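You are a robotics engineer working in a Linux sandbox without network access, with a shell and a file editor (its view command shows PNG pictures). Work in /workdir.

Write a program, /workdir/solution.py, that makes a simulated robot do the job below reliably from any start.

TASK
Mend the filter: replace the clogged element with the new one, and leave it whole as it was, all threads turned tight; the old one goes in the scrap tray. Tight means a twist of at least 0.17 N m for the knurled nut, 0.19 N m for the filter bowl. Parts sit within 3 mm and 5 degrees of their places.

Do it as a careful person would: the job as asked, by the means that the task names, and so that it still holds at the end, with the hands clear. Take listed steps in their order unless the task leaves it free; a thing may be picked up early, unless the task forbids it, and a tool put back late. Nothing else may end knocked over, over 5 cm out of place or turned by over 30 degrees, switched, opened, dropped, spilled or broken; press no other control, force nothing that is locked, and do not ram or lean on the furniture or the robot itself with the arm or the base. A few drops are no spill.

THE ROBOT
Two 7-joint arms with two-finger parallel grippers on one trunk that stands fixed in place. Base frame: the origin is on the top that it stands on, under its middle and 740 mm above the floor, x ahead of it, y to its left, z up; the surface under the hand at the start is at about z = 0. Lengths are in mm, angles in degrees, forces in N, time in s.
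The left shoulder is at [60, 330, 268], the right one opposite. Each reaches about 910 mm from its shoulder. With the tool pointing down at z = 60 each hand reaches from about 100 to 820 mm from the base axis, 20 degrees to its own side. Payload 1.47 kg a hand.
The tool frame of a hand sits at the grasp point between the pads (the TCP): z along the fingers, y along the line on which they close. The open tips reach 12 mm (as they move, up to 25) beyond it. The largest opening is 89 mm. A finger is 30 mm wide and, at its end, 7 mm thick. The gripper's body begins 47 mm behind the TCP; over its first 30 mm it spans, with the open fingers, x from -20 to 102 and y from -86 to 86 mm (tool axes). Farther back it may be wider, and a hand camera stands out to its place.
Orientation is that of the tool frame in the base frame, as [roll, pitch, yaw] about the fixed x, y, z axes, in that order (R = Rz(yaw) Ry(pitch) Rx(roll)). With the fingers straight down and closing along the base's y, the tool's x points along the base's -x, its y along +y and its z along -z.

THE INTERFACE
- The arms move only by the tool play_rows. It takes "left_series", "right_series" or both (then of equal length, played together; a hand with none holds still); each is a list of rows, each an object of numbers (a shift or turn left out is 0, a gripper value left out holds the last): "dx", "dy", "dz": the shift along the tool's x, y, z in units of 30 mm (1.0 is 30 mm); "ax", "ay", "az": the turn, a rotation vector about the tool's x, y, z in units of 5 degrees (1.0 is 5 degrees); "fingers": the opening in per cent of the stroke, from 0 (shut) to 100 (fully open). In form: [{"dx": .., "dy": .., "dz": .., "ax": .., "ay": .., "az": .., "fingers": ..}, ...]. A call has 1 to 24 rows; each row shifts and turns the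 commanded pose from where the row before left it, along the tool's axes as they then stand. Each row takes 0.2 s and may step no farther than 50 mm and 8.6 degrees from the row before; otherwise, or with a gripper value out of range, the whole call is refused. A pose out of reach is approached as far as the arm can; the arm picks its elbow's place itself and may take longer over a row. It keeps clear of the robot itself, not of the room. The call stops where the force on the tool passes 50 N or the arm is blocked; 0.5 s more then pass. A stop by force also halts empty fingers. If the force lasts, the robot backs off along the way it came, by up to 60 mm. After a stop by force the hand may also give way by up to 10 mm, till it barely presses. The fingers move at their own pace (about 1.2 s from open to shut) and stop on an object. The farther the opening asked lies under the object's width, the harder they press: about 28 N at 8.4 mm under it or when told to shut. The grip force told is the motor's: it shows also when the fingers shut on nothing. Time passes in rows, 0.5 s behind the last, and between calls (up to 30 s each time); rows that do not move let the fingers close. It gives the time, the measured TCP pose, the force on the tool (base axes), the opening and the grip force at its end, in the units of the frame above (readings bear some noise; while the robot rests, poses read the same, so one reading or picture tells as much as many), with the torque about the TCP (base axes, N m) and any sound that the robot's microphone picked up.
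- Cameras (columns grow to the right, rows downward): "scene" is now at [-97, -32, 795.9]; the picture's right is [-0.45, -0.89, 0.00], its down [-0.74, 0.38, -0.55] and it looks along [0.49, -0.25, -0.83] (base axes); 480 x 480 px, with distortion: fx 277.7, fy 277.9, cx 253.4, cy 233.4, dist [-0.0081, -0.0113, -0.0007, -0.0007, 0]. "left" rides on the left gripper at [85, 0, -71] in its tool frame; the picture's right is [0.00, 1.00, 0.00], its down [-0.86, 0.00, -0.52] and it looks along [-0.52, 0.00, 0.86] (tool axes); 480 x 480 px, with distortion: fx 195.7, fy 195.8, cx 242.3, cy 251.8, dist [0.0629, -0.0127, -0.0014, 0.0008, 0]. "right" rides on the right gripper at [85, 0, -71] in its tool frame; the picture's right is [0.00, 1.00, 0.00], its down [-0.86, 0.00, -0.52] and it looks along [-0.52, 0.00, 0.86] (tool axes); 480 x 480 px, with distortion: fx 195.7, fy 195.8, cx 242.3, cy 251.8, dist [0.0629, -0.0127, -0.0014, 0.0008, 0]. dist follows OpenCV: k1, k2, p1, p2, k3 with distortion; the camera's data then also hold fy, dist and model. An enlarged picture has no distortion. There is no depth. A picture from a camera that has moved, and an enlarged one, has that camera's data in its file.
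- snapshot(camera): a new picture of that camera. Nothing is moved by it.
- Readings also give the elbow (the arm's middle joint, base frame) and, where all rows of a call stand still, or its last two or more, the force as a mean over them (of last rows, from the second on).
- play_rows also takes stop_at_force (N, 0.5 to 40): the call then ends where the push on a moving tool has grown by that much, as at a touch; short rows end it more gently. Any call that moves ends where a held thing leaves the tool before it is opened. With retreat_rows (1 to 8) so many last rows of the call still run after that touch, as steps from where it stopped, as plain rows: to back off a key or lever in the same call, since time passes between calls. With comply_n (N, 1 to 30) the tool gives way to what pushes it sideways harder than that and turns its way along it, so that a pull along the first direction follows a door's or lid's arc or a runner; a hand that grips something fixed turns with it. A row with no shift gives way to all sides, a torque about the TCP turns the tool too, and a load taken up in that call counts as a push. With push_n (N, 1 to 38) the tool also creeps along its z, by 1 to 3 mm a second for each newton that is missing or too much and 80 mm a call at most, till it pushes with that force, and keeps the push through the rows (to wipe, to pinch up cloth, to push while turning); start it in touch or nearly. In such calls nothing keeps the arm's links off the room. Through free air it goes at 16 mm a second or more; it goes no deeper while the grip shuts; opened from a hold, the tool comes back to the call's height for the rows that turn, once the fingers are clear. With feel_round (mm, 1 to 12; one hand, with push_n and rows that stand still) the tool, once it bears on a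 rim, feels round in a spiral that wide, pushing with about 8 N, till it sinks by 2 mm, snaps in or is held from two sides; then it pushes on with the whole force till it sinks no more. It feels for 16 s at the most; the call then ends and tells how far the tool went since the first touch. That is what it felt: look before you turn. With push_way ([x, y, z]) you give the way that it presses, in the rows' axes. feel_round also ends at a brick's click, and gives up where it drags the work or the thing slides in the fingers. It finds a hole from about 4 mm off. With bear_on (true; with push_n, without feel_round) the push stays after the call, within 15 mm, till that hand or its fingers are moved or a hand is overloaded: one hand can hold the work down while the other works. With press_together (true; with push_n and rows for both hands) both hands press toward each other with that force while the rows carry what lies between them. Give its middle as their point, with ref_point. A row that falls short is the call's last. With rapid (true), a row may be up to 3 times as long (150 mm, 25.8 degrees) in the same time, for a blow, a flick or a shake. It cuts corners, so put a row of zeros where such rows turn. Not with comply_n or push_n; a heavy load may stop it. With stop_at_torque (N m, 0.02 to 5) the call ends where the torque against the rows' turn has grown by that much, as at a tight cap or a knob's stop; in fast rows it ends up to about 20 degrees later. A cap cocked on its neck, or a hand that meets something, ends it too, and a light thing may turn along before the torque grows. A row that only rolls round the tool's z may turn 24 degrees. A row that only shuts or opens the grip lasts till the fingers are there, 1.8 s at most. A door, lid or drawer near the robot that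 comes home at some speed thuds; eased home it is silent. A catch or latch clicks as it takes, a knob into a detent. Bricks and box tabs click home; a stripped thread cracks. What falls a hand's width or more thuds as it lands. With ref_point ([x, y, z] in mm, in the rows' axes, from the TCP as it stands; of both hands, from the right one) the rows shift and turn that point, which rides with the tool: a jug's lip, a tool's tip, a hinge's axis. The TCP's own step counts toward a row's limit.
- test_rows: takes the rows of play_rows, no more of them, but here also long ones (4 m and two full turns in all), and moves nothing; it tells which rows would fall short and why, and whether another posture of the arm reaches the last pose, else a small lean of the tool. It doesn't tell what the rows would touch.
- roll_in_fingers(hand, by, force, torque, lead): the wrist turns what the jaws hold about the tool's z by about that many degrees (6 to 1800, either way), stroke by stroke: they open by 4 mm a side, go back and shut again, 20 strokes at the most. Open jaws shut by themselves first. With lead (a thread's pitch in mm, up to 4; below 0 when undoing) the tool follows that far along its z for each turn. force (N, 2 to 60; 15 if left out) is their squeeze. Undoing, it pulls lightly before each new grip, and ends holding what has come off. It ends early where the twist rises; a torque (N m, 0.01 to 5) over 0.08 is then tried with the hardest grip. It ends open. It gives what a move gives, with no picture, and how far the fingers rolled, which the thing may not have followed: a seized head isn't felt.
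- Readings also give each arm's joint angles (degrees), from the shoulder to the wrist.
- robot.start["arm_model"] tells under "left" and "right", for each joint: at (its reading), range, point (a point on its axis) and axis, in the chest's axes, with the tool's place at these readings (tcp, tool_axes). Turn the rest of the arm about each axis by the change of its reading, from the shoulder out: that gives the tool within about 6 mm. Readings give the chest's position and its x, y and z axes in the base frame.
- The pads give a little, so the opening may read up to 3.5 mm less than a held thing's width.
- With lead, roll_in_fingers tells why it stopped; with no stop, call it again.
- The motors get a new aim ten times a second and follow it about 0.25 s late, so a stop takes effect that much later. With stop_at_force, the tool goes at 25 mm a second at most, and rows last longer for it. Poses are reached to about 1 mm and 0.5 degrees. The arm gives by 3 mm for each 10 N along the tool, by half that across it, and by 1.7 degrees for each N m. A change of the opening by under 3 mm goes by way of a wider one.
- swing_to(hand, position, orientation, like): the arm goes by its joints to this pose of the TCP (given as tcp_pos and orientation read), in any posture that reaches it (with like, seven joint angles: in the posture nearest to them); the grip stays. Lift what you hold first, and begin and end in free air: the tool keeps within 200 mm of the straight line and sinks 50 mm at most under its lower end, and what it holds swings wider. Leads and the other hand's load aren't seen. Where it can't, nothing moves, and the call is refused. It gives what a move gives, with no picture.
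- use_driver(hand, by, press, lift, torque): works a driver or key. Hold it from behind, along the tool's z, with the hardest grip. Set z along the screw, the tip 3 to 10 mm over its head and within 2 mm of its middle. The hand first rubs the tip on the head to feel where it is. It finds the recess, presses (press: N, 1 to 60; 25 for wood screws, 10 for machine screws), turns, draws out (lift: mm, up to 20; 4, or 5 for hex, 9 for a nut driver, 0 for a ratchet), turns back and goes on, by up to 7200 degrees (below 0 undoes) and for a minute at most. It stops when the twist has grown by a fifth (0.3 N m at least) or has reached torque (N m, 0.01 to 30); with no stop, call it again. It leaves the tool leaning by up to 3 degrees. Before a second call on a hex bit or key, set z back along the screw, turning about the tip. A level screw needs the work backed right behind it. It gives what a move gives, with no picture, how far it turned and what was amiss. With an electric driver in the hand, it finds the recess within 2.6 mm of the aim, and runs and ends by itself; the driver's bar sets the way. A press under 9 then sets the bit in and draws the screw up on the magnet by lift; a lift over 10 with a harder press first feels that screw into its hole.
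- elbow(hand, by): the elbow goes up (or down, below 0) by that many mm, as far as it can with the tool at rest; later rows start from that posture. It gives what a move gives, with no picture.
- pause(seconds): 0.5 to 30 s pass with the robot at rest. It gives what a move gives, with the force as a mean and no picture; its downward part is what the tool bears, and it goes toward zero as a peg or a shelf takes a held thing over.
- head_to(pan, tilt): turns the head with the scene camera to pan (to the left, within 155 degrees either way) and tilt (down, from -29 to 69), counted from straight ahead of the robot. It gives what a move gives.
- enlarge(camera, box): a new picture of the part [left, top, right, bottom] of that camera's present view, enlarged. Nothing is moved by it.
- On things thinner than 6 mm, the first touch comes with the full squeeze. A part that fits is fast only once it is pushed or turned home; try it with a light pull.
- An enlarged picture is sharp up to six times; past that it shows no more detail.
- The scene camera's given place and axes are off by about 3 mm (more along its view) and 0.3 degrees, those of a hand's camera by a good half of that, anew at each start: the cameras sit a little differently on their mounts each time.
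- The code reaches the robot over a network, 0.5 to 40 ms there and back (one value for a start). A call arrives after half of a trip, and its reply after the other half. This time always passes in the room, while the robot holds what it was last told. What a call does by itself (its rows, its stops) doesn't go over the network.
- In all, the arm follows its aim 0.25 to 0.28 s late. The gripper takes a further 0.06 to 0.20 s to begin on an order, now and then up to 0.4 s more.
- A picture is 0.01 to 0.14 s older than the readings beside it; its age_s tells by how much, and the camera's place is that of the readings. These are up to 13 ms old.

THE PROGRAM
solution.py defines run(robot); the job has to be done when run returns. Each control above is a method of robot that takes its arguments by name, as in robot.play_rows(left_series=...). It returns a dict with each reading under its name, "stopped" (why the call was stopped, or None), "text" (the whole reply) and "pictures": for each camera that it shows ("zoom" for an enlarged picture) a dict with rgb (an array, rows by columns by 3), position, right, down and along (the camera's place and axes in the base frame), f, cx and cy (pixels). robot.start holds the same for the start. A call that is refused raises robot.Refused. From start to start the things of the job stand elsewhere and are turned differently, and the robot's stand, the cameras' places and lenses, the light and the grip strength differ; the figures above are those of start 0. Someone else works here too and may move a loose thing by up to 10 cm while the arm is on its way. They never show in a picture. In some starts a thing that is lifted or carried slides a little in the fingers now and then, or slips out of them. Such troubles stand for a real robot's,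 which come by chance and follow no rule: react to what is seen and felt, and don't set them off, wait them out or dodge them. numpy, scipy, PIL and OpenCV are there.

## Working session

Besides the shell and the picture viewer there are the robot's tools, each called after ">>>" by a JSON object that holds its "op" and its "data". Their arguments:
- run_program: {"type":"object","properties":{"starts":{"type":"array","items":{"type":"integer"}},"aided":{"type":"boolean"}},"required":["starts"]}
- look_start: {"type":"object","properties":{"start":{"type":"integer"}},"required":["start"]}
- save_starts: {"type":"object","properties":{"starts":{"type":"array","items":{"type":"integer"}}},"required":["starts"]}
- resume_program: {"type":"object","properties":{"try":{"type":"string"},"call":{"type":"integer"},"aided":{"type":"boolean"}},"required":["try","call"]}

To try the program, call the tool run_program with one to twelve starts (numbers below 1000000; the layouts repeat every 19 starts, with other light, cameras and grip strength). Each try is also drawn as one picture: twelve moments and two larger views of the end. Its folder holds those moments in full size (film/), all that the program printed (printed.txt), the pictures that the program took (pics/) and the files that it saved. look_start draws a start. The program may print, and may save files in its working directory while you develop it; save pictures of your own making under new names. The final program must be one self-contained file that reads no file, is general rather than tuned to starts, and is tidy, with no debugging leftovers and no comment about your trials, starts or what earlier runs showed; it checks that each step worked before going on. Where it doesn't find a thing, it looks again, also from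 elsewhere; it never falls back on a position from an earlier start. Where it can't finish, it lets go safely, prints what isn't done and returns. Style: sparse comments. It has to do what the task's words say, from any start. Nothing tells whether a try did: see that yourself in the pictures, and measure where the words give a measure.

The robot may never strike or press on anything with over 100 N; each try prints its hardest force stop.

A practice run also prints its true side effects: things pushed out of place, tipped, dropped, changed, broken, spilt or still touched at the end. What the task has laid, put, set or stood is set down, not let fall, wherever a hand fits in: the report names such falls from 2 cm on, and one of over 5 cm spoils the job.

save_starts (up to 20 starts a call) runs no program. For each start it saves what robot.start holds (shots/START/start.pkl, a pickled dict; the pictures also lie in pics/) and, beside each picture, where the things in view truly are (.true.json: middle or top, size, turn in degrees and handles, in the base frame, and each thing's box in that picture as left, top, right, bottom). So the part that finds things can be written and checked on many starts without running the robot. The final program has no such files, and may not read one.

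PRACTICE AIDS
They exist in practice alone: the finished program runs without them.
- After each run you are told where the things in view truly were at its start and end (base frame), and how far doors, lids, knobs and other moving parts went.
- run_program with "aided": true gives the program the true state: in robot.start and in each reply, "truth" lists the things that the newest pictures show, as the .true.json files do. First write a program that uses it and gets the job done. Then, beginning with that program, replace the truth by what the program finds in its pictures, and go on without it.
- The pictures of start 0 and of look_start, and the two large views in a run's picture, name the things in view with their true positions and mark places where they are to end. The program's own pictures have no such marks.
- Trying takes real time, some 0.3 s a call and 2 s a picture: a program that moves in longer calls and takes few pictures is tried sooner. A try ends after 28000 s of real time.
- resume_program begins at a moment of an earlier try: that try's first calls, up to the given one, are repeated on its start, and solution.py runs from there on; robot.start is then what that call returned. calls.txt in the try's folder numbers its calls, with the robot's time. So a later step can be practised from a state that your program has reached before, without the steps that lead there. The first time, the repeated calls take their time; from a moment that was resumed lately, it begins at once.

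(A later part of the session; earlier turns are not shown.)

```bash
cd /workdir && cat src/a_vision.py; cat src/z_debug.py src/x_resume.py src/x_drop.py
```

```text
"""Replace the element of the filter, with the right arm and the camera on its hand."""
from collections import namedtuple
from functools import partial

import cv2
import numpy as np
from scipy import ndimage
from scipy.optimize import least_squares
from scipy.spatial.transform import Rotation

X, Y, UP = np.eye(3)
LEVEL = np.array([X, Y])

# seat: height of the part's foot in the whole filter; bite: how far the finger tips reach below its top;
# circles: radius, height and facing (1 up, -1 down) of its round edges.
Kind = namedtuple("Kind", "name radius height colour seat bite circles")
BOWL = Kind("filter bowl", 28.0, 86.0, "dark", 34.0, 38.0,
            ((29.2, 1.3, -1), (24.5, 1.5, -1), (28.4, 17.0, 1), (25.0, 16.7, 1), (26.4, 85.5, 1)))
NUT = Kind("knurled nut", 12.4, 15.0, "brass", 93.0, 12.0,
           ((6.9, 0.0, -1), (3.5, 0.0, -1), (12.4, 4.0, -1), (12.25, 14.7, 1), (3.5, 14.7, 1)))
DISC = Kind("blue end disc", 18.5, 9.0, "blue", 84.0, 7.5,
            ((18.5, 0.7, -1), (4.0, 0.0, -1), (18.25, 9.0, 1), (4.0, 9.0, 1)))
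OLD = Kind("clogged element", 18.0, 50.0, "dark", 34.0, 24.0,
           ((18.0, 0.0, -1), (10.0, 0.0, -1), (18.0, 50.0, 1), (10.0, 50.0, 1)))
NEW = OLD._replace(name="new element")
TRAY_SIZE, TRAY_HEIGHT, TRAY_FLOOR = (120.0, 90.0), 30.0, 4.0
BLOCK_HEIGHT, ROD_TOP = 34.0, 104.0
FINGER_ROW = 282

Pose = namedtuple("Pose", "foot axis")


def unit(v):
    return v / np.linalg.norm(v, axis=-1, keepdims=True)


def heading(degrees):
    return np.array([np.cos(np.radians(degrees)), np.sin(np.radians(degrees)), 0.0])


def bearing(v):
    return np.degrees(np.arctan2(v[1], v[0]))


def at(xy, z):
    return np.array([xy[0], xy[1], z], float)


def apart(a, b):
    return np.linalg.norm(np.asarray(a)[..., :2] - np.asarray(b)[..., :2], axis=-1)


def middle(kind, pose):
    return pose.foot + kind.height / 2 * pose.axis


def is_lying(pose):
    return abs(pose.axis[2]) < 0.7


def score_of(fit):
    return fit[1]


def ring(radius, count=12):
    return radius * np.array([heading(a) for a in np.arange(count) * 360 / count])


def lattice(span, step):
    ticks = np.arange(-span, span + 0.01, step)
    return np.stack(np.meshgrid(ticks, ticks), -1).reshape(-1, 2)


def sample(image, uv):
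    flat = np.nan_to_num(uv, nan=-9.0).reshape(-1, 2)
    return ndimage.map_coordinates(image, flat.T[::-1], order=1).reshape(uv.shape[:-1])


def ramp(value, low, high):
    return np.clip((value - low) / (high - low), 0, 1)


class Camera:
    """A camera's lens and place; mount corrects the place, in mm along the camera's axes."""

    def __init__(self, picture, mount=np.zeros(3)):
        self.focal = np.array([picture["f"], picture.get("fy", picture["f"])])
        self.centre = np.array([picture["cx"], picture["cy"]])
        self.dist = np.asarray(picture.get("dist", np.zeros(5)), float)
        self.axes = np.array([picture[k] for k in ("right", "down", "along")], float)
        self.eye = np.asarray(picture["position"], float) + mount @ self.axes
        self.size = picture["rgb"].shape[0]

    def project(self, points):
        local = (points - self.eye) @ self.axes.T
        depth = np.where(local[..., 2] > 10, local[..., 2], np.nan)
        x, y = local[..., 0] / depth, local[..., 1] / depth
        k1, k2, p1, p2, k3 = self.dist
        r2 = x * x + y * y
        gain = np.where(r2 < 3.5, 1 + r2 * (k1 + r2 * (k2 + r2 * k3)), np.nan)
        return self.centre + self.focal * np.stack([x * gain + 2 * p1 * x * y + p2 * (r2 + 2 * x * x),
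                                                    y * gain + p1 * (r2 + 2 * y * y) + 2 * p2 * x * y], -1)

    def on_level(self, uv, z):
        """The points at height z that these pixels show."""
        flat = ((np.asarray(uv, float) - self.centre) / self.focal).reshape(-1, 1, 2)
        rays = np.c_[cv2.undistortPoints(flat, np.eye(3), self.dist)[:, 0], np.ones(len(flat))] @ self.axes
        return self.eye + rays * (z - self.eye[2]) / np.minimum(rays[:, 2:], -1e-3)

    def scale(self, point):
        """Pixels for each mm at that point."""
        return self.focal[0] / max((point - self.eye) @ self.axes[2], 10)

    def contour(self, points, tangents):
        uv = self.project(points)
        along = unit(self.project(points + 0.1 * tangents) - uv + 1e-9)
        return uv, np.nan_to_num(along[..., ::-1] * [1, -1])


class View(Camera):
    """A picture with the colour and edge maps that the finders use."""

    def __init__(self, picture, white=None, mount=np.zeros(3)):
        super().__init__(picture, mount)
        rgb = cv2.GaussianBlur(picture["rgb"].astype(np.float32), (0, 0), 0.8) + 4
        self.white = np.median(rgb[:FINGER_ROW].reshape(-1, 3), axis=0) if white is None else white
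        rgb = (rgb / self.white).astype(np.float32)
        rgb /= np.percentile(rgb[:FINGER_ROW].mean(2), 70)
        light = rgb.mean(2)
        red, green, blue = np.log(rgb).transpose(2, 0, 1)
        tint = np.maximum(abs(red - green), abs(blue - green))
        self.colour = {
            "warmth": red - blue,
            "blue": ramp(blue - red, 0.25, 0.6) * ramp(green - red, 0.0, 0.15),
            "brass": (ramp(green - blue, 0.15, 0.4) * ramp(red - green, -0.1, 0.0) * ramp(red - green, 0.7, 0.5)
                      * ramp(light, 0.25, 0.4)),
            "red": ramp(red - green, 0.45, 0.7),
            "dark": ramp(light, 0.68, 0.48) * ramp(tint, 0.45, 0.3),
        }
        soft = cv2.GaussianBlur(np.sqrt(rgb), (0, 0), 0.7)
        gx, gy = (cv2.Sobel(soft, cv2.CV_32F, i, 1 - i) / 8 for i in (1, 0))
        self.xx, self.xy, self.yy = (gx * gx).mean(2), (gx * gy).mean(2), (gy * gy).mean(2)
        slope = np.sqrt(self.xx + self.yy)
        grain = max(float(np.percentile(slope, 35)), 0.001)
        self.colour["plain"] = ((slope < 2.5 * grain + 0.005) & (light > 0.5)).astype(float)
        self.colour["plain"][FINGER_ROW:] = 0
        total = self.xx + self.yy + (2.5 * grain + 0.002) ** 2
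        self.cos2, self.sin2 = (self.xx - self.yy) / total, 2 * self.xy / total

    def read(self, colour, points):
        return sample(self.colour[colour], self.project(points))

    def agreement(self, uv, normals):
        """How well the picture's edges run along a contour, from -1 to 1 for each point."""
        nx, ny = normals[..., 0], normals[..., 1]
        return sample(self.cos2, uv) * (nx * nx - ny * ny) + sample(self.sin2, uv) * 2 * nx * ny

    def nearest_edges(self, uv, normals, reach):
        steps = np.arange(-reach, reach + 0.01, 0.25)
        line = uv[:, None] + steps[:, None] * normals[:, None]
        nx, ny = normals.T[:, :, None]
        across = np.sqrt(abs(sample(self.xx, line) * nx * nx + 2 * sample(self.xy, line) * nx * ny
                             + sample(self.yy, line) * ny * ny))
        best = np.argmax(across * (1 - 0.3 * (steps / reach) ** 2), axis=1)
        found = line[np.arange(len(uv)), best]
        weight = np.clip(self.agreement(found, normals), 0, 1) ** 2
        weight[(best == 0) | (best == len(steps) - 1) | np.isnan(found).any(1)] = 0
        return np.nan_to_num(found), weight

    def blobs(self, colour, least=6):
        """The pixels of each patch of that colour ahead of the fingers."""
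        labels, count = ndimage.label(self.colour[colour][:FINGER_ROW] > 0.5)
        patches = (np.argwhere(labels == i + 1)[:, ::-1] for i in range(count))
        return [patch for patch in patches if len(patch) >= least]


def sideways(pose, eye):
    """Unit vectors across the axis: toward the eye, and to its side."""
    to_eye = eye - pose.foot
    toward = unit(to_eye - (to_eye @ pose.axis) * pose.axis + 1e-6)
    return toward, np.cross(pose.axis, toward)


def outline(kind, pose, eye):
    """Points and tangents of the part's edges, and which of them the eye sees."""
    toward, side = sideways(pose, eye)
    level, distance = (eye - pose.foot) @ pose.axis, (eye - pose.foot) @ toward
    graze = np.arccos(np.clip(kind.radius / max(distance, 1e-6), 0, 0.98))
    points, tangents, shown = [], [], []
    for radius, height, facing in kind.circles:
        count = 40 if radius > 5 else 16
        a = ((np.arange(count) + 0.5) / count * 2 - 1)[:, None] * np.pi
        points.append(pose.foot + height * pose.axis + radius * (np.cos(a) * toward + np.sin(a) * side))
        tangents.append(np.cos(a) * side - np.sin(a) * toward)
        shown.append((abs(a[:, 0]) < graze) & (radius > kind.radius - 2) | (facing * (level - height) >= 0))
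    count = int(np.clip(kind.height / 5, 2, 10))
    heights = np.linspace(0.3, 0.85, count)[:, None] * kind.height
    for a in (-graze, graze):
        points.append(pose.foot + heights * pose.axis + kind.radius * (np.cos(a) * toward + np.sin(a) * side))
        tangents.append(np.tile(pose.axis, (count, 1)))
        shown.append(np.full(count, distance > kind.radius))
    return np.vstack(points), np.vstack(tangents), np.concatenate(shown)


def hidden_by(kind, pose, eye, points):
    way = points[:, None] + np.arange(1, 40, 2)[:, None] * unit(eye - points)[:, None] - pose.foot
    level = way @ pose.axis
    off = np.linalg.norm(way - level[..., None] * pose.axis, axis=-1)
    return ((level > 0) & (level < kind.height) & (off < kind.radius + 0.5)).any(1)


def stack_outline(xy, eye):
    """The edges of the nut and the disc in their seats."""
    nut = Pose(at(xy, NUT.seat), UP)
    a, b = outline(NUT, nut, eye), outline(DISC, Pose(at(xy, DISC.seat), UP), eye)
    return np.vstack([a[0], b[0]]), np.vstack([a[1], b[1]]), np.r_[a[2], b[2] & ~hidden_by(NUT, nut, eye, b[0])]


def edge_scores(view, edges, shifts=np.zeros((1, 3))):
    """How well the edges lie on those of the picture, for each shift."""
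    points, tangents, shown = edges
    normals = view.contour(points[shown], tangents[shown])[1]
    return view.agreement(view.project(points[shown] + shifts[:, None]), normals).mean(1)


def fit_edges(view, model, start, spread, reaches=(1.6, 0.9, 0.6)):
    """The values near start for which the edges model(values) fit the picture, and their score."""
    values = start = np.asarray(start, float)
    for reach in reaches:
        points, tangents, shown = model(values)
        uv, normals = view.contour(points, tangents)
        scale = view.scale(points.mean(0))
        found, weight = view.nearest_edges(uv, normals, max(reach * scale, 1.5))
        weight = np.sqrt(weight) * shown / max(0.15 * scale, 0.5)

        def misfit(v):
            off = ((view.project(model(v)[0]) - found) * normals).sum(1)
            return np.r_[np.nan_to_num(off) * weight, (v - start) / spread]

        values = least_squares(misfit, values, loss="cauchy", x_scale=spread, max_nfev=15).x
    return values, float(edge_scores(view, model(values))[0])


def fit_part(view, kind, pose, ways, span, pivot=UP, swing=(0,)):
    """Fit a part that may be shifted along the ways, by span along the first two, and swung about the pivot."""
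    centre = middle(kind, pose)

    def posed(values):
        axis = Rotation.from_rotvec(values[0] * pivot, degrees=True).apply(pose.axis)
        return Pose(centre + values[1:] @ ways - kind.height / 2 * axis, axis)

    steps = lattice(span, max(0.5, 1.3 / view.scale(centre)))
    steps = np.pad(steps, ((0, 0), (0, len(ways) - 2)))
    scores = np.array([edge_scores(view, outline(kind, posed(np.r_[a, 0 * steps[0]]), view.eye), steps @ ways)
                       for a in swing])
    turn, step = np.unravel_index(np.argmax(scores), scores.shape)
    values, score = fit_edges(view, lambda v: outline(kind, posed(v), view.eye),
                              np.r_[swing[turn], steps[step]], np.full(len(ways) + 1, 3.0))
    return posed(values), score


def fit_stack(view, xy, span):
    steps = lattice(span, max(0.5, 1.3 / view.scale(at(xy, NUT.seat))))
    best = np.argmax(edge_scores(view, stack_outline(xy, view.eye), steps @ LEVEL))
    return fit_edges(view, lambda v: stack_outline(v, view.eye), xy[:2] + steps[best], np.array([3.0, 3.0]))


def coloured_points(kind, pose, eye):
    """Points at which the eye sees the part's own colour."""
    toward, side = sideways(pose, eye)
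    steepness = unit(eye - middle(kind, pose)) @ pose.axis
    circle = ring(1)[:, :2] @ np.array([toward, side])
    front = circle[[-2, -1, 0, 1, 2]]
    if kind is BOWL:
        return pose.foot + np.vstack([27 * circle + 12 * pose.axis, 28 * front + 8 * pose.axis])
    low = min(height for radius, height, _ in kind.circles if radius > kind.radius - 2)
    if abs(steepness) < 0.45:
        return pose.foot + np.vstack([kind.radius * front + h * pose.axis for h in (low + 2, kind.height - 2)])
    return pose.foot + 0.76 * kind.radius * circle + (kind.height if steepness > 0 else low) * pose.axis


def looks_like(view, kind, pose):
    """Whether the colours are the part's own; an element shows pleats, brown ones if it is clogged."""
    own = coloured_points(kind, pose, view.eye)
    if kind in (OLD, NEW):
        toward, side = sideways(pose, view.eye)
        front = ring(1, 36)[np.arange(-4, 5), :2] @ np.array([toward, side])
        outside = unit(view.eye - middle(kind, pose)) @ toward > 0.2
        radius, heights = (17, range(10, 41, 5)) if outside else (-10, range(30, 45, 3))
        pleats = pose.foot + np.vstack([radius * front + h * pose.axis for h in heights])
        if (np.median(view.read("warmth", pleats)) - np.median(view.read("warmth", own)) > 0.29) != (kind is OLD):
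            return False
        if is_lying(pose) and view.agreement(*view.contour(pleats, pose.axis)).mean() < 0.2:
            return False
    return view.read(kind.colour, own).mean() > 0.25


def fit_resting(view, kind, pose, span):
    pose, score = fit_part(view, kind, pose, LEVEL, span, UP, range(-9, 10, 3) if is_lying(pose) else (0,))
    return pose, score * looks_like(view, kind, pose)


def best_resting(view, kind, guesses):
    """Of the guesses, the pose that explains the most edges, and its score."""
    fits = [fit_resting(view, kind, guess, 6) for guess in guesses]
    return max(fits, key=lambda fit: (fit[1] - 0.4) * outline(kind, fit[0], view.eye)[2].sum())


def tumbled_poses(kind, centre, floor):
    """A part with its middle over centre, lying every way and upside down where that differs; in groups."""
    sided = kind in (BOWL, NUT)
    lying = [[Pose(at(centre, floor + kind.radius) - kind.height / 2 * heading(a), heading(a))
              for a in range(start, start + 60, 12)] for start in range(0, 360 if sided else 180, 60)]
    return lying + [[Pose(at(centre, floor + kind.height), -UP)]] * sided


def guess_part(view, kind, floor_at, tumbled=False):
    """Rough poses of the part in a wide picture, with their scores, the likeliest first."""
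    def best_shift(pose):
        colour = view.read(kind.colour, coloured_points(kind, pose, view.eye) + steps[:, None]).mean(1)
        likely = np.argsort(-colour)[:150]
        scores = edge_scores(view, outline(kind, pose, view.eye), steps[likely]) * np.minimum(2 * colour[likely], 1)
        return Pose(pose.foot + steps[likely[np.argmax(scores)]], pose.axis), scores.max()

    guesses = []
    for patch in view.blobs(kind.colour):
        centre = view.on_level(patch.mean(0), min(kind.height / 2, 25))[0]
        area = len(patch) / (view.scale(centre) * 2 * kind.radius) ** 2
        floor = floor_at(centre)
        if 0.05 < area < 5 and floor is not None:
            steps = lattice(4 + min(kind.height, 60) * 0.6, max(1.5, 1.5 / view.scale(centre))) @ LEVEL
            groups = [[Pose(at(centre, floor), UP)]] + (tumbled_poses(kind, centre, floor) if tumbled else [])
            guesses += [max(map(best_shift, poses), key=score_of) for poses in groups]
    return sorted(guesses, key=score_of, reverse=True)


def guess_filter(views):
    """Places where the views show brass over blue over dark at the filter's heights, the likeliest first."""
    places = lattice(400, 3) @ LEVEL + [300, -200, 0]
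    places = places[places[:, 0] > 50]
    score = np.zeros(len(places))
    for view in views:
        brass, blue, dark = (view.read(colour, places[:, None] + ring(radius) + z * UP).mean(1) for
                             colour, radius, z in (("brass", 9, 106), ("blue", 17, 89), ("dark", 27, 46)))
        score += np.cbrt((brass + 0.05) * (blue + 0.02) * (dark + 0.05))
    guesses = []
    for _ in range(3):
        guesses.append(places[np.argmax(score), :2])
        score[apart(places, guesses[-1]) < 40] = 0
    return guesses


def find_tray(view):
    """The middle of the red tray, if the whole of it shows."""
    for patch in sorted(view.blobs("red", 100), key=len, reverse=True):
        rim = view.on_level(cv2.convexHull(patch.astype(np.int32))[:, 0], TRAY_HEIGHT)
        centre, sides, _ = cv2.minAreaRect(rim[:, :2].astype(np.float32))
        if np.allclose(sorted(sides, reverse=True), TRAY_SIZE, atol=22):
            return np.array(centre)
    return None


class Bench:
    """A map of the bare bench. What lies beyond it is taken to rise from its edge."""
    STEP, CORNER, SHAPE = 4.0, np.array([-100.0, -800.0]), (320, 230)

    def __init__(self, views, fixtures):
        rows, columns = np.indices(self.SHAPE)
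        self.points = np.dstack([columns * self.STEP + self.CORNER[0], rows * self.STEP + self.CORNER[1], 0 * rows])
        bare = np.zeros(self.SHAPE, bool)
        for view in views:
            labels = ndimage.label(self.depth(view.read("plain", self.points) > 0.5) > 18)[0]
            for xy in fixtures:
                near = np.bincount(labels[apart(self.points, xy) < 160], minlength=labels.max() + 1)
                near[0] = 0
                bare |= self.depth(near[labels] <= max(0.3 * near.max(), 100)) <= 18
        self.room = self.depth(bare)
        for xy in fixtures:
            bare |= apart(self.points, xy) < 65
        self.beyond = self.depth(self.depth(self.depth(~bare) <= 90) <= 90)

    def depth(self, mask):
        return ndimage.distance_transform_edt(np.pad(mask, 1, mode="edge"))[1:-1, 1:-1] * self.STEP

    def read(self, image, points):
        cells = (np.asarray(points)[..., :2] - self.CORNER) / self.STEP
        return sample(image, np.clip(cells, 0, np.array(self.SHAPE[::-1]) - 1))


import pickle, traceback, time
_run = run
np.set_printoptions(precision=1, suppress=True, linewidth=200)
LOG = open("log.txt", "w", buffering=1)
_print = print
def log(*a): _print(*a, file=LOG)
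class Spy:
    def __init__(s, robot):
        s.robot, s.start, s.Refused, s.n, s.truth, s.t = robot, robot.start, robot.Refused, 0, {}, 0
        s.minelbow = 0; s.maxf = 0
    def __getattr__(s, name):
        f = getattr(s.robot, name)
        def call(**kw):
            s.n += 1
            try:
                r = f(**kw)
            except s.Refused as e:
                log(s.n, name, "REFUSED", str(e)[:300], {k: v for k, v in kw.items() if "series" not in k})
                raise
            if isinstance(r.get("truth"), list):
                s.truth.update({t["name"]: t for t in r["truth"] if "centre" in t})
            if name in ("snapshot", "enlarge"):
                pickle.dump({"pictures": r["pictures"], "truth": r.get("truth", [])}, open(f"p{s.n:04d}.pkl", "wb"))
                log(s.n, name, [(t["name"][:5], t["centre"], t["tilt"]) for t in r.get("truth", []) if "centre" in t and t["name"][:3] in ("new", "clo", "blu", "knu", "fil", "scr") and "plug" not in t["name"]])
            elif "right_tcp_pos" in r:
                s.t = r["time_s"]
                extra = [l for l in r["text"].split("\n") if not l.startswith(("time_s", "left_", "right_", "chest", "head pan", "stopped")) and "allow a turn" not in l]
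                j = r["right_joint angles"]
                log(s.n, name[:5], s.t, len(kw.get("right_series", [])), *r["right_tcp_pos"], "/", *r["right_orientation"], "F", *r["right_contact_force"], "Tz", r["right_wrist_torque"][2], "o", r["right_opening"], r["right_finger_force"], "J1", j[0], "el", r["right_elbow"][1], "|", (r["stopped"] or "")[:160], *[e[:200] for e in extra], "#", j, r["right_elbow"])
                s.minelbow = min(s.minelbow, r["right_elbow"][1]); s.maxf = max(s.maxf, np.linalg.norm(r["right_contact_force"]))
            else:
                log(s.n, name, r["text"][:200].replace("\n", " "))
            return r
        return call
def traced(cls, name):
    f = getattr(cls, name)
    def g(self, *a, **k):
        log(">>", name, *[x.name for x in a if isinstance(x, Kind)])
        r = f(self, *a, **k)
        if name == "measure_filter": log("   axis", self.axis, "mount", self.mount)
        elif name == "measure_hold": log("   hold", self.hold.foot, round(self.upright_lean(), 1), "mid", middle(self.held, self.arm.to_base(self.hold)), r)
        elif name in ("grip",): log("   hold", self.hold.foot, round(self.upright_lean(), 1))
        elif name == "approach": log("   stance w", round(self.arm.azimuth(self.arm.aim) - self.arm.yaw), "lean", round(self.arm.lean))
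        elif name == "locate_tray": log("   tray", self.tray)
        elif r is not None: log("  ", name, "->", r)
        return r
    setattr(cls, name, g)
for n in "measure_filter locate find_on_rod locate_tray measure_hold approach choose_spot grip pick_up set_down park unscrew take_off lower_on screw_on put_on".split():
    traced(Job, n)
_fit_part, _fit_stack = fit_part, fit_stack
def fit_part(view, kind, *a, **k):
    r = _fit_part(view, kind, *a, **k); log("   fit", kind.name, middle(kind, r[0]), np.round(100 * r[0].axis), round(r[1], 2)); return r
def fit_stack(*a):
    r = _fit_stack(*a); log("   stack", r[0], round(r[1], 2)); return r
KINDS = {k.name: k for k in (BOWL, NUT, DISC, OLD, NEW)}
def save_state(job, step):
    d = {k: v for k, v in job.__dict__.items() if k in ("white", "mount", "axis", "tray", "misreading", "taken")}
    d.update(loose={k.name: tuple(p) for k, p in job.loose.items()}, fitted={k.name: z for k, z in job.fitted.items()},
             held=job.held and job.held.name, hold=job.hold and tuple(job.hold), holding=job.arm.holding, step=step)
    if job.bench is not None and not hasattr(job, "saved_bench"):
        pickle.dump(job.bench.__dict__, open("bench.pkl", "wb")); job.saved_bench = True
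    pickle.dump(d, open(f"s{job.robot.n:04d}.pkl", "wb"))
_attempt = Job.attempt
def attempt(self, step):
    name = (step.func.__name__, step.args[0].name) if isinstance(step, partial) else (step.__name__, None)
    def wrapped_step():
        log("== STEP", name, "at call", self.robot.n); save_state(self, name)
        return step()
    return _attempt(self, wrapped_step)
Job.attempt = attempt
SAID = []
def print(*a, **k):
    log("PRINT", *a); SAID.append(" ".join(map(str, a)))
def run(robot):
    spy = Spy(robot)
    try:
        _run(spy)
    except Exception:
        log(traceback.format_exc()); SAID.append(traceback.format_exc()[-400:])
    _print("retries", sum("Trying" in s for s in SAID), [s[:130] if "Error" not in s else s for s in SAID if "Trying" not in s], "t", spy.t, "n", spy.n, "el", spy.minelbow, "cpu", round(time.process_time()))

import glob, re, os
def restore(robot):
    here = np.array(robot.start["right_tcp_pos"])
    found = []
    for d, n in RESUMES:
        d = "/workdir/runs/" + d; last = None
        for l in open(d + "/log.txt"):
            m = re.match(r"(\d+) \w+ ([\d.]+) \d+ (\S+) (\S+) (\S+) /", l)
            if m and int(m[1]) <= n: last = m
        found.append((abs(float(last[2]) - robot.start["time_s"]) + np.abs(np.array(last.groups()[2:], float) - here).max(), d, n))
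    _, d, n = min(found); f = [f for f in sorted(glob.glob(d + "/s0*.pkl")) if int(f[-8:-4]) <= n]
    state = pickle.load(open(f[-1], "rb"))
    spy = Spy(robot); spy.n = n
    now, spy.start = spy.start, pickle.load(open(f"/workdir/shots/{int(d.split('start')[1]) % 19}/start.pkl", "rb"))
    job = Job(spy); job.arm.reply = now; job.arm.take_measured_pose()
    for k in ("white", "mount", "axis", "tray", "misreading", "taken"): setattr(job, k, state[k])
    job.loose = {KINDS[k]: Pose(*p) for k, p in state["loose"].items()}
    job.fitted = {KINDS[k]: z for k, z in state["fitted"].items()}
    job.held, job.hold, job.arm.holding = KINDS.get(state["held"]), state["hold"] and Pose(*state["hold"]), state["holding"]
    job.bench = Bench.__new__(Bench); job.bench.__dict__.update(pickle.load(open(d + "/bench.pkl", "rb")))
    log("   axis", job.axis, "mount", job.mount, "resumed", f[-1])
    return spy, job, state["step"]
STEPS = [("lay_aside", k.name) for k in (BOWL, NUT, DISC)] + [("discard_old", None)] + [("fit", k.name) for k in (NEW, DISC, NUT, BOWL)]
COUNT = 99
def before(job): pass
def run(robot):
    spy, job, step = restore(robot)
    try:
        before(job)
        for name, kind in STEPS[STEPS.index(step):][:COUNT]:
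            job.attempt(partial(getattr(job, name), KINDS[kind]) if kind else getattr(job, name))
        job.withdraw()
    except Exception:
        log(traceback.format_exc()); SAID.append(traceback.format_exc()[-200:])
    _print("retries", sum("Trying" in s for s in SAID), [s for s in SAID if "Trying" not in s], "t", spy.t, "n", spy.n, "el", spy.minelbow)

_resting = resting_poses
def resting_poses(kind, centre, floor): return _resting(kind, centre, floor)[:1]
def run(robot):
    spy = Spy(robot); job = Job(spy); arm = job.arm
    rng = np.random.default_rng(int(abs(arm.position[0] * 10)))
    try:
        job.survey()
        for kind in (BOWL, NUT, DISC, OLD, NEW):
            job.attempt(lambda: job.take(kind))
            spot = job.choose_spot(kind)
            lean = {BOWL: 45.0, NUT: -75.0, DISC: -75.0, OLD: 50.0, NEW: 50.0}[kind]
            try:
                job.carry_over(spot, 0.0, lean, [kind])
                arm.move(job.over(spot, 60.0 if kind is not BOWL else 30.0, arm.yaw, arm.lean))
            except (Setback, Stuck) as e: _print(e, end="; ")
            arm.open(89); arm.play([{}] * 10)
            job.travel(at(spot, 220), arm.azimuth(spot) - 10, 0.0)
            job.look()
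            t = spy.truth[kind.name]
            _print(kind.name[:6], lean, round(job.cruise(lean)), "moved", round(apart(t["centre"], spot)), "z", t["centre"][2], "tilt", t["tilt"], end="; ")
            job.loose[kind] = Pose(at(t["centre"], 0), UP)
        for kind in (BOWL, NUT, DISC, OLD, NEW):
            c = np.array(spy.truth[kind.name]["centre"])
            if c[2] < 0: continue
            azimuth = np.clip(arm.azimuth(c), -25, 55)
            near = arm.shoulder + np.clip(apart(c, arm.shoulder), 280, 420) * heading(azimuth)
            for wrist, z in ((0, 215), (80, 250), (-70, 250)):
                job.travel(at(near, z) + np.r_[rng.normal(0, 25, 2), 0], azimuth - wrist, 0.0)
                log("SHOT", kind.name, spy.n + 1)
                job.look()
                try: job.look_at(kind, Pose(c - kind.height / 2 * UP + np.r_[rng.normal(0, 4, 2), 0], UP), 26)
                except Setback: pass
    except Exception:
        _print(traceback.format_exc()[-100:]); log(traceback.format_exc())
```

```bash
cd /workdir && cat lg.py ser.py el.py; ls runs | tail -30; grep PRINT runs/027_start11/log.txt runs/028_start13/log.txt runs/029_start2/log.txt | cut -c1-200 | head -50
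```

```text
import sys,re
d,a,b=sys.argv[1],int(sys.argv[2]),int(sys.argv[3]); keep=sys.argv[4].split(',') if len(sys.argv)>4 else []
n=0
for l in open(f'runs/{d}/log.txt'):
    m=re.match(r'(\d+) ',l)
    if m: n=int(m.group(1))
    if not a<=n<=b or 'choose_stance' in l or 'in reach' in l or l.startswith('>> choose_spot'): continue
    l=l.rstrip().split(" # ")[0]
    if m and ('snapshot' in l or 'enlarge' in l):
        l=l.split('[')[0]+' '.join(x for x in re.findall(r"\('.*?\)",l) if any(k in x for k in keep))
    l=l.replace('play_ ','').replace('stopped in ','').replace(' (right hand)','').replace('the commanded pose is now the measured one','').replace("the commanded pose now lies on the row's line",'')
    l=re.sub(r'/ -?1[78]\d\.\d ','/ ',l); l=re.sub(r'\| $','',l)
    print(l[:175])
import re,sys
import numpy as np
d,a,b=sys.argv[1],int(sys.argv[2]),int(sys.argv[3]); only=sys.argv[4:] 
for l in open(f'runs/{d}/log.txt'):
    m=re.match(r'(\d+) (\w+) \S+ \d+ (\S+) (\S+) (\S+) / \S+ (\S+) (\S+) .*# (\[.*\]) (\[.*\])',l)
    if m and a<=int(m.group(1))<=b and (not only or m.group(1) in only):
        el=eval(m.group(9)); j=eval(m.group(8)); x,y,z=map(float,m.groups()[2:5]); az=np.degrees(np.arctan2(y+330,x-60))
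        print(m.group(1),m.group(2)[:2],'r %.0f az %.0f z %.0f w %.0f l %.0f'%(np.hypot(x-60,y+330),az,z,(az-float(m.group(7))+180)%360-180,float(m.group(6))),*np.round(j).astype(int),'|',*np.round(el).astype(int))
import re,sys,glob
import numpy as np
for d in sys.argv[2:]:
    L=open(d+'/log.txt').read().split('\n'); ax=[l for l in L if 'mount' in l][0]; fy=float(re.findall(r'-?[\d.]+',ax)[1]); rows=[]
    for l in L:
        m=re.match(r'(\d+) (\w+) \S+ \d+ (\S+) (\S+) (\S+) / \S+ (\S+) (\S+) .*# (\[.*\]) (\[.*\])',l)
        if m:
            el=eval(m.group(9)); j=eval(m.group(8)); x,y,z=map(float,m.groups()[2:5]); az=np.degrees(np.arctan2(y+330,x-60))
            rows.append((el[1]-(fy-380),m.group(1),m.group(2),'r %.0f az %.0f z %.0f w %.0f lean %.0f'%(np.hypot(x-60,y+330),az,z,(az-float(m.group(7))+180)%360-180,float(m.group(6))),np.round(j).astype(int).tolist(),np.round(el).astype(int).tolist(),'LEANT' if 'leant' in l else ''))
    for r in sorted(rows)[:int(sys.argv[1])]: print(d[9:],'margin %.0f'%r[0],*r[1:])
020_start18
021_start10
021_start4
021_start5
021_start6
021_start7
021_start8
022_start10
022_start4
022_start5
022_start6
022_start8
023_start1
023_start11
023_start13
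023_start14
023_start15
023_start16
023_start17
023_start18
023_start2
023_start3
023_start7
023_start9
024_start11
025_start11
026_start18
027_start11
028_start13
029_start2
runs/027_start11/log.txt:PRINT Trying again: the arm was held up (stopped (right hand): the arm was blocked (forearm on something outside); the commanded pose is now the measured one).
runs/027_start11/log.txt:PRINT Trying again: the arm was held up (stopped (right hand): the arm was blocked (forearm on something outside); the commanded pose is now the measured one).
runs/027_start11/log.txt:PRINT Trying again: the arm was held up (stopped (right hand): the arm was blocked (forearm on something outside); the commanded pose is now the measured one).
runs/027_start11/log.txt:PRINT Trying again: the arm was held up (stopped (right hand): the arm was blocked (forearm on something outside); the commanded pose is now the measured one).
runs/027_start11/log.txt:PRINT Trying again: the arm was held up (stopped (right hand): the arm was blocked (forearm on something outside); the commanded pose is now the measured one).
runs/027_start11/log.txt:PRINT Trying again: the arm was held up (stopped (right hand): the arm was blocked (forearm on something outside); the commanded pose is now the measured one).
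runs/027_start11/log.txt:PRINT Trying again: the arm was held up (stopped (right hand): the arm was blocked (forearm on something outside); the commanded pose is now the measured one).
runs/027_start11/log.txt:PRINT Trying again: the arm was held up (stopped (right hand): the arm was blocked (forearm on something outside); the commanded pose is now the measured one).
runs/027_start11/log.txt:PRINT Trying again: the arm was held up (stopped (right hand): the arm was blocked (forearm on something outside); the commanded pose is now the measured one).
runs/027_start11/log.txt:PRINT Trying again: the arm was held up (stopped (right hand): the arm was blocked (forearm on something outside); the commanded pose is now the measured one).
runs/027_start11/log.txt:PRINT Trying again: the arm was held up (stopped (right hand): the arm was blocked (forearm on something outside); the commanded pose is now the measured one).
runs/027_start11/log.txt:PRINT Trying again: the arm was held up (stopped (right hand): the arm was blocked (forearm on something outside); the commanded pose is now the measured one).
runs/028_start13/log.txt:PRINT Trying again: the arm was held up (stopped (right hand): the arm was blocked; the commanded pose is now the measured one).
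runs/028_start13/log.txt:PRINT Trying again: the arm was held up (stopped in row 2 (right hand): the arm was blocked (forearm on something outside); the commanded pose is now the measured one).
runs/028_start13/log.txt:PRINT Trying again: the arm was held up (stopped in row 2 (right hand): the arm was blocked (forearm on something outside); the commanded pose is now the measured one).
runs/028_start13/log.txt:PRINT Trying again: the arm was held up (stopped (right hand): the arm was blocked (forearm on something outside); the commanded pose is now the measured one).
runs/028_start13/log.txt:PRINT Trying again: the arm was held up (stopped (right hand): the arm was blocked (forearm on something outside); the commanded pose is now the measured one).
runs/028_start13/log.txt:PRINT Trying again: the arm was held up (stopped (right hand): the arm was blocked (forearm on something outside); the commanded pose is now the measured one).
runs/028_start13/log.txt:PRINT Trying again: the arm was held up (stopped in row 2 (right hand): the arm was blocked (forearm on something outside); the commanded pose is now the measured one).
runs/028_start13/log.txt:PRINT Trying again: the arm was held up (stopped (right hand): the arm was blocked (forearm on something outside); the commanded pose is now the measured one).
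runs/028_start13/log.txt:PRINT Trying again: the arm was held up (stopped (right hand): the arm was blocked (forearm on something outside); the commanded pose is now the measured one).
runs/028_start13/log.txt:PRINT Trying again: the arm was held up (stopped in row 2 (right hand): the arm was blocked (forearm on something outside); the commanded pose is now the measured one).
runs/028_start13/log.txt:PRINT Trying again: the arm was held up (stopped (right hand): the arm was blocked (forearm on something outside); the commanded pose is now the measured one).
runs/028_start13/log.txt:PRINT Trying again: the arm was held up (stopped in row 2 (right hand): the arm was blocked (forearm on something outside); the commanded pose is now the measured one).
runs/029_start2/log.txt:PRINT Trying again: the arm was held up (stopped (right hand): the arm was blocked; the commanded pose is now the measured one).
runs/029_start2/log.txt:PRINT Trying again: the arm was held up (stopped in row 2 (right hand): the arm was blocked (forearm on something outside); the commanded pose is now the measured one).
runs/029_start2/log.txt:PRINT Trying again: the arm was held up (stopped in row 2 (right hand): the arm was blocked (forearm on something outside); the commanded pose is now the measured one).
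runs/029_start2/log.txt:PRINT Trying again: the arm was held up (stopped in row 2 (right hand): the arm was blocked (forearm on something outside); the commanded pose is now the measured one).
runs/029_start2/log.txt:PRINT Trying again: the arm was held up (stopped in row 2 (right hand): the arm was blocked (forearm on something outside); the commanded pose is now the measured one).
runs/029_start2/log.txt:PRINT Trying again: the arm was held up (stopped in row 2 (right hand): the arm was blocked (forearm on something outside); the commanded pose is now the measured one).
runs/029_start2/log.txt:PRINT Trying again: the arm was held up (stopped in row 2 (right hand): the arm was blocked (forearm on something outside); the commanded pose is now the measured one).
runs/029_start2/log.txt:PRINT Trying again: the arm was held up (stopped in row 2 (right hand): the arm was blocked (forearm on something outside); the commanded pose is now the measured one).
runs/029_start2/log.txt:PRINT Trying again: the arm was held up (stopped in row 2 (right hand): the arm was blocked (forearm on something outside); the commanded pose is now the measured one).
runs/029_start2/log.txt:PRINT Trying again: the arm was held up (stopped in row 2 (right hand): the arm was blocked (forearm on something outside); the commanded pose is now the measured one).
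runs/029_start2/log.txt:PRINT Trying again: the arm was held up (stopped in row 2 (right hand): the arm was blocked (forearm on something outside); the commanded pose is now the measured one).
runs/029_start2/log.txt:PRINT Trying again: the arm was held up (stopped in row 2 (right hand): the arm was blocked (forearm on something outside); the commanded pose is now the measured one).
```

```bash
cd /workdir && python ser.py 027_start11 226 256; echo; python ser.py 028_start13 226 253; echo; python lg.py 028_start13 238 250 new; echo; python ser.py 023_start11 226 262
```

```text
229 pl r 240 az 9 z 270 w 0 l -0 -23 -54 22 148 18 84 -21 | -120 -231 477
230 sw r 260 az 29 z 260 w 40 l -0 -11 -52 29 147 23 82 15 | -136 -264 485
231 sw r 280 az 48 z 250 w 80 l -0 0 -51 36 145 28 81 52 | -140 -301 485
235 pl r 280 az 48 z 250 w 80 l -0 -1 -51 36 145 28 81 52 | -140 -301 485
236 sw r 226 az 48 z 200 w 45 l 5 6 -56 31 158 28 81 15 | -160 -325 468
237 sw r 171 az 48 z 148 w 10 l 10 7 -64 37 167 31 84 -23 | -187 -326 431
239 pl r 171 az 48 z 98 w 10 l 10 9 -58 44 173 37 73 -22 | -173 -329 452
241 pl r 172 az 48 z 98 w 10 l 10 9 -58 44 173 38 73 -22 | -172 -329 453
242 pl r 173 az 48 z 50 w 10 l 10 23 -38 32 178 28 50 -11 | -85 -362 526
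243 pl r 173 az 48 z 50 w 10 l 10 23 -38 32 178 28 50 -11 | -85 -362 526
245 el r 174 az 47 z 51 w 10 l 10 36 -35 14 178 13 46 -1 | -46 -394 538
246 el r 173 az 47 z 51 w 9 l 10 37 -35 13 178 12 46 -1 | -47 -395 539
247 el r 173 az 47 z 51 w 9 l 10 37 -35 13 178 12 46 -1 | -46 -398 538
248 el r 173 az 47 z 51 w 9 l 10 37 -35 13 178 12 46 -1 | -46 -398 538
249 el r 173 az 47 z 50 w 9 l 10 34 -35 16 178 15 47 -3 | -57 -390 536
250 el r 173 az 47 z 50 w 9 l 10 36 -35 13 178 12 46 -1 | -48 -393 538
251 el r 173 az 46 z 50 w 8 l 10 34 -35 16 178 15 47 -3 | -52 -389 537
252 el r 173 az 46 z 50 w 8 l 10 36 -35 13 178 12 46 -1 | -47 -394 538
253 el r 173 az 46 z 50 w 8 l 10 34 -35 16 178 15 47 -3 | -56 -389 538
254 el r 173 az 46 z 50 w 8 l 10 36 -35 13 178 12 46 -1 | -47 -397 538
255 el r 174 az 46 z 50 w 8 l 10 33 -35 17 178 15 47 -4 | -54 -382 536
256 el r 173 az 45 z 51 w 8 l 10 36 -35 12 178 11 46 -1 | -49 -394 540

227 pl r 240 az -4 z 270 w -0 l 0 -35 -54 21 148 17 84 -20 | -101 -197 483
228 sw r 253 az 15 z 264 w 26 l -0 -23 -53 27 147 21 83 3 | -118 -229 481
229 sw r 267 az 34 z 257 w 53 l -0 -8 -52 31 147 24 81 28 | -137 -276 486
230 sw r 280 az 53 z 250 w 80 l 0 2 -52 38 145 29 82 50 | -147 -306 481
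234 pl r 280 az 53 z 250 w 80 l 0 2 -52 38 145 29 82 50 | -147 -306 481
235 sw r 235 az 53 z 199 w 16 l 5 11 -53 34 156 27 79 -12 | -152 -340 479
236 sw r 190 az 53 z 148 w -50 l 10 16 -67 44 167 31 79 -75 | -197 -364 419
238 el r 190 az 53 z 148 w -49 l 10 9 -74 50 166 37 84 -82 | -216 -332 383
239 pl r 190 az 53 z 98 w -49 l 10 22 -57 47 173 33 65 -70 | -164 -378 453
241 pl r 189 az 53 z 98 w -49 l 10 24 -56 46 173 32 64 -68 | -158 -386 461
242 el r 189 az 53 z 98 w -49 l 10 52 -44 9 174 0 57 -44 | -48 -457 514
243 pl r 186 az 53 z 101 w -50 l 11 52 -45 10 174 0 59 -44 | -51 -457 514
244 pl r 183 az 53 z 104 w -51 l 12 49 -45 15 174 3 60 -47 | -61 -452 509
245 el r 183 az 52 z 104 w -51 l 12 52 -45 10 173 -1 60 -44 | -53 -459 509
246 el r 183 az 52 z 104 w -51 l 12 48 -46 15 173 3 61 -47 | -71 -449 510
247 el r 183 az 52 z 104 w -51 l 12 52 -45 10 173 -1 60 -44 | -53 -458 515
248 pl r 180 az 51 z 107 w -51 l 13 52 -45 10 173 -1 62 -44 | -55 -460 513
249 el r 180 az 51 z 107 w -51 l 13 52 -45 10 173 -1 62 -43 | -53 -458 514
250 el r 180 az 51 z 107 w -51 l 13 52 -45 10 173 -2 62 -43 | -51 -460 512
251 pl r 178 az 51 z 108 w -52 l 14 52 -45 10 173 -2 63 -43 | -52 -458 513
252 el r 178 az 51 z 108 w -52 l 14 52 -45 10 173 -2 63 -42 | -51 -460 515
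253 pl r 175 az 51 z 109 w -52 l 15 48 -46 16 172 2 64 -46 | -69 -452 509

238 elbow 329.2 0 174.1 -178.2 148.4 / 10.0 102.5 F 0.0 -0.4 0.8 Tz -0.01 o 58.1 0.0 J1 8.8 el -332.3 
239 332.1 10 174.0 -177.7 98.1 / 10.0 102.4 F -0.2 -1.0 -0.4 Tz 0.0 o 58.1 0.0 J1 22.0 el -377.8 
240 enlarge ('new e', [174.0, -181.0, 25.0], 0)
   fit new element [ 173.6 -180.9   25. ] [  0.   0. 100.] 0.74
241 333.0 1 172.8 -178.1 98.2 / 10.0 102.4 F -0.6 -0.6 -0.8 Tz 0.0 o 58.1 0.2 J1 23.6 el -385.5 
>> grip new element
242 elbow 334.4 0 174.7 -179.4 98.4 / 10.0 102.2 F 0.3 -1.2 0.7 Tz 0.02 o 58.1 0.1 J1 52.3 el -457.1 | stopped: the arm was blocked;  right hand out of reach, approached as fa
PRINT Trying again: the arm was held up (stopped: the arm was blocked; ).
== STEP ('fit', 'new element') at call 242
>> locate new element
243 335.3 3 172.5 -181.9 101.2 / 11.1 102.7 F -0.4 0.6 -0.6 Tz -0.01 o 58.1 0.0 J1 52.3 el -457.4 | row 2: the arm was blocked (forearm on something outside);  the right forea
PRINT Trying again: the arm was held up (row 2: the arm was blocked (forearm on something outside); ).
== STEP ('fit', 'new element') at call 243
>> locate new element
244 336.9 3 170.9 -184.6 104.0 / 12.0 103.2 F -0.3 0.3 -0.3 Tz -0.04 o 58.1 0.0 J1 48.7 el -452.5 | row 2: the arm was blocked (forearm on something outside);  the right forea
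PRINT Trying again: the arm was held up (row 2: the arm was blocked (forearm on something outside); ).
== STEP ('fit', 'new element') at call 244
>> locate new element
245 elbow 337.8 0 172.0 -185.3 104.1 / 12.2 102.9 F 0.2 -0.4 -0.2 Tz 0.0 o 58.1 0.0 J1 52.2 el -459.2 | stopped: the arm was blocked (forearm on something outside);  right han
PRINT Trying again: the arm was held up (stopped: the arm was blocked (forearm on something outside); ).
== STEP ('fit', 'new element') at call 245
>> locate new element
246 elbow 339.4 0 173.1 -186.0 104.4 / 12.2 102.9 F -1.2 0.7 -0.4 Tz 0.0 o 58.1 0.1 J1 47.5 el -449.2 | stopped: the arm was blocked (forearm on something outside);  right han
PRINT Trying again: the arm was held up (stopped: the arm was blocked (forearm on something outside); ).
== STEP ('fit', 'new element') at call 246
>> locate new element
247 elbow 340.2 0 173.6 -186.7 104.2 / 12.2 102.3 F -0.4 -0.6 0.5 Tz -0.01 o 58.1 0.1 J1 51.6 el -458.4 | stopped: the arm was blocked (forearm on something outside);  right h
PRINT Trying again: the arm was held up (stopped: the arm was blocked (forearm on something outside); ).
== STEP ('fit', 'new element') at call 247
>> locate new element
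248 341.1 3 172.5 -189.0 106.8 / 13.1 102.6 F 0.4 0.0 0.2 Tz -0.01 o 58.1 0.0 J1 51.8 el -459.6 | row 2: the arm was blocked (forearm on something outside);  the right forearm
PRINT Trying again: the arm was held up (row 2: the arm was blocked (forearm on something outside); ).
== STEP ('fit', 'new element') at call 248
>> locate new element
249 elbow 341.8 0 173.0 -189.5 106.8 / 13.2 102.5 F 1.2 0.3 -0.7 Tz -0.02 o 58.1 0.1 J1 51.9 el -458.2 | stopped: the arm was blocked (forearm on something outside);  right ha
PRINT Trying again: the arm was held up (stopped: the arm was blocked (forearm on something outside); ).
== STEP ('fit', 'new element') at call 249
>> locate new element
250 elbow 342.6 0 173.6 -190.0 106.9 / 13.4 102.4 F -0.2 0.3 0.3 Tz -0.01 o 58.1 0.0 J1 52.0 el -459.5 | stopped: the arm was blocked (forearm on something outside);  right ha
PRINT Trying again: the arm was held up (stopped: the arm was blocked (forearm on something outside); ).
== STEP ('fit', 'new element') at call 250
>> locate new element

226 pl r 220 az 9 z 146 w 10 l -0 -16 -55 26 169 24 64 -10 | -139 -250 473
227 sw r 240 az 9 z 270 w -0 l -0 -23 -54 22 148 18 84 -21 | -128 -229 481
229 pl r 240 az 9 z 270 w -0 l -0 -23 -54 22 148 18 84 -21 | -128 -229 481
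230 sw r 260 az 28 z 260 w 40 l -0 -12 -52 29 147 23 82 16 | -134 -263 487
231 sw r 280 az 48 z 250 w 80 l -0 0 -51 36 145 27 81 52 | -139 -300 486
235 pl r 280 az 48 z 250 w 80 l -0 0 -51 36 145 27 81 52 | -139 -300 486
236 sw r 226 az 48 z 199 w 45 l 5 6 -56 31 158 28 80 15 | -160 -325 468
237 sw r 171 az 48 z 148 w 10 l 10 10 -62 35 168 28 82 -20 | -180 -341 440
239 pl r 171 az 48 z 98 w 10 l 10 12 -56 41 173 34 71 -20 | -164 -344 462
241 pl r 172 az 48 z 98 w 10 l 10 12 -56 41 173 35 71 -20 | -161 -343 464
242 pl r 173 az 48 z 50 w 10 l 10 24 -38 32 178 28 50 -10 | -86 -364 528
243 pl r 173 az 47 z 50 w 10 l 10 24 -38 32 178 28 50 -10 | -83 -362 524
245 pl r 170 az 48 z 120 w 10 l 10 20 -55 29 172 24 72 -12 | -149 -380 473
246 pl r 168 az 48 z 171 w 10 l 10 19 -60 24 165 19 83 -12 | -160 -384 458
247 sw r 296 az 51 z 172 w 33 l 10 -6 -35 49 146 30 73 4 | -76 -277 529
248 sw r 422 az 55 z 172 w 56 l 10 -43 -32 85 124 40 74 22 | -15 -189 516
250 sw r 439 az 53 z 173 w -7 l 10 -52 -28 96 117 26 72 -28 | 12 -184 522
251 sw r 455 az 50 z 172 w -70 l 10 -50 -21 98 121 13 60 -78 | 31 -212 536
254 pl r 455 az 50 z 80 w -70 l 10 -64 -29 115 126 24 48 -83 | 29 -160 515
256 pl r 456 az 50 z 50 w -69 l 10 -68 -33 120 127 28 44 -85 | 35 -145 502
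258 pl r 456 az 50 z 50 w -69 l 10 -68 -33 120 126 28 44 -85 | 35 -145 502
259 pl r 455 az 50 z 86 w -70 l 10 -63 -29 114 126 23 48 -83 | 31 -166 514
260 pl r 454 az 50 z 149 w -69 l 10 -53 -22 102 123 15 56 -79 | 32 -200 536
261 pl r 454 az 50 z 148 w -69 l 10 -53 -22 102 123 15 56 -79 | 32 -200 536
262 sw r 450 az 50 z 182 w -20 l 6 -52 -26 94 118 25 68 -39 | 20 -197 530
```

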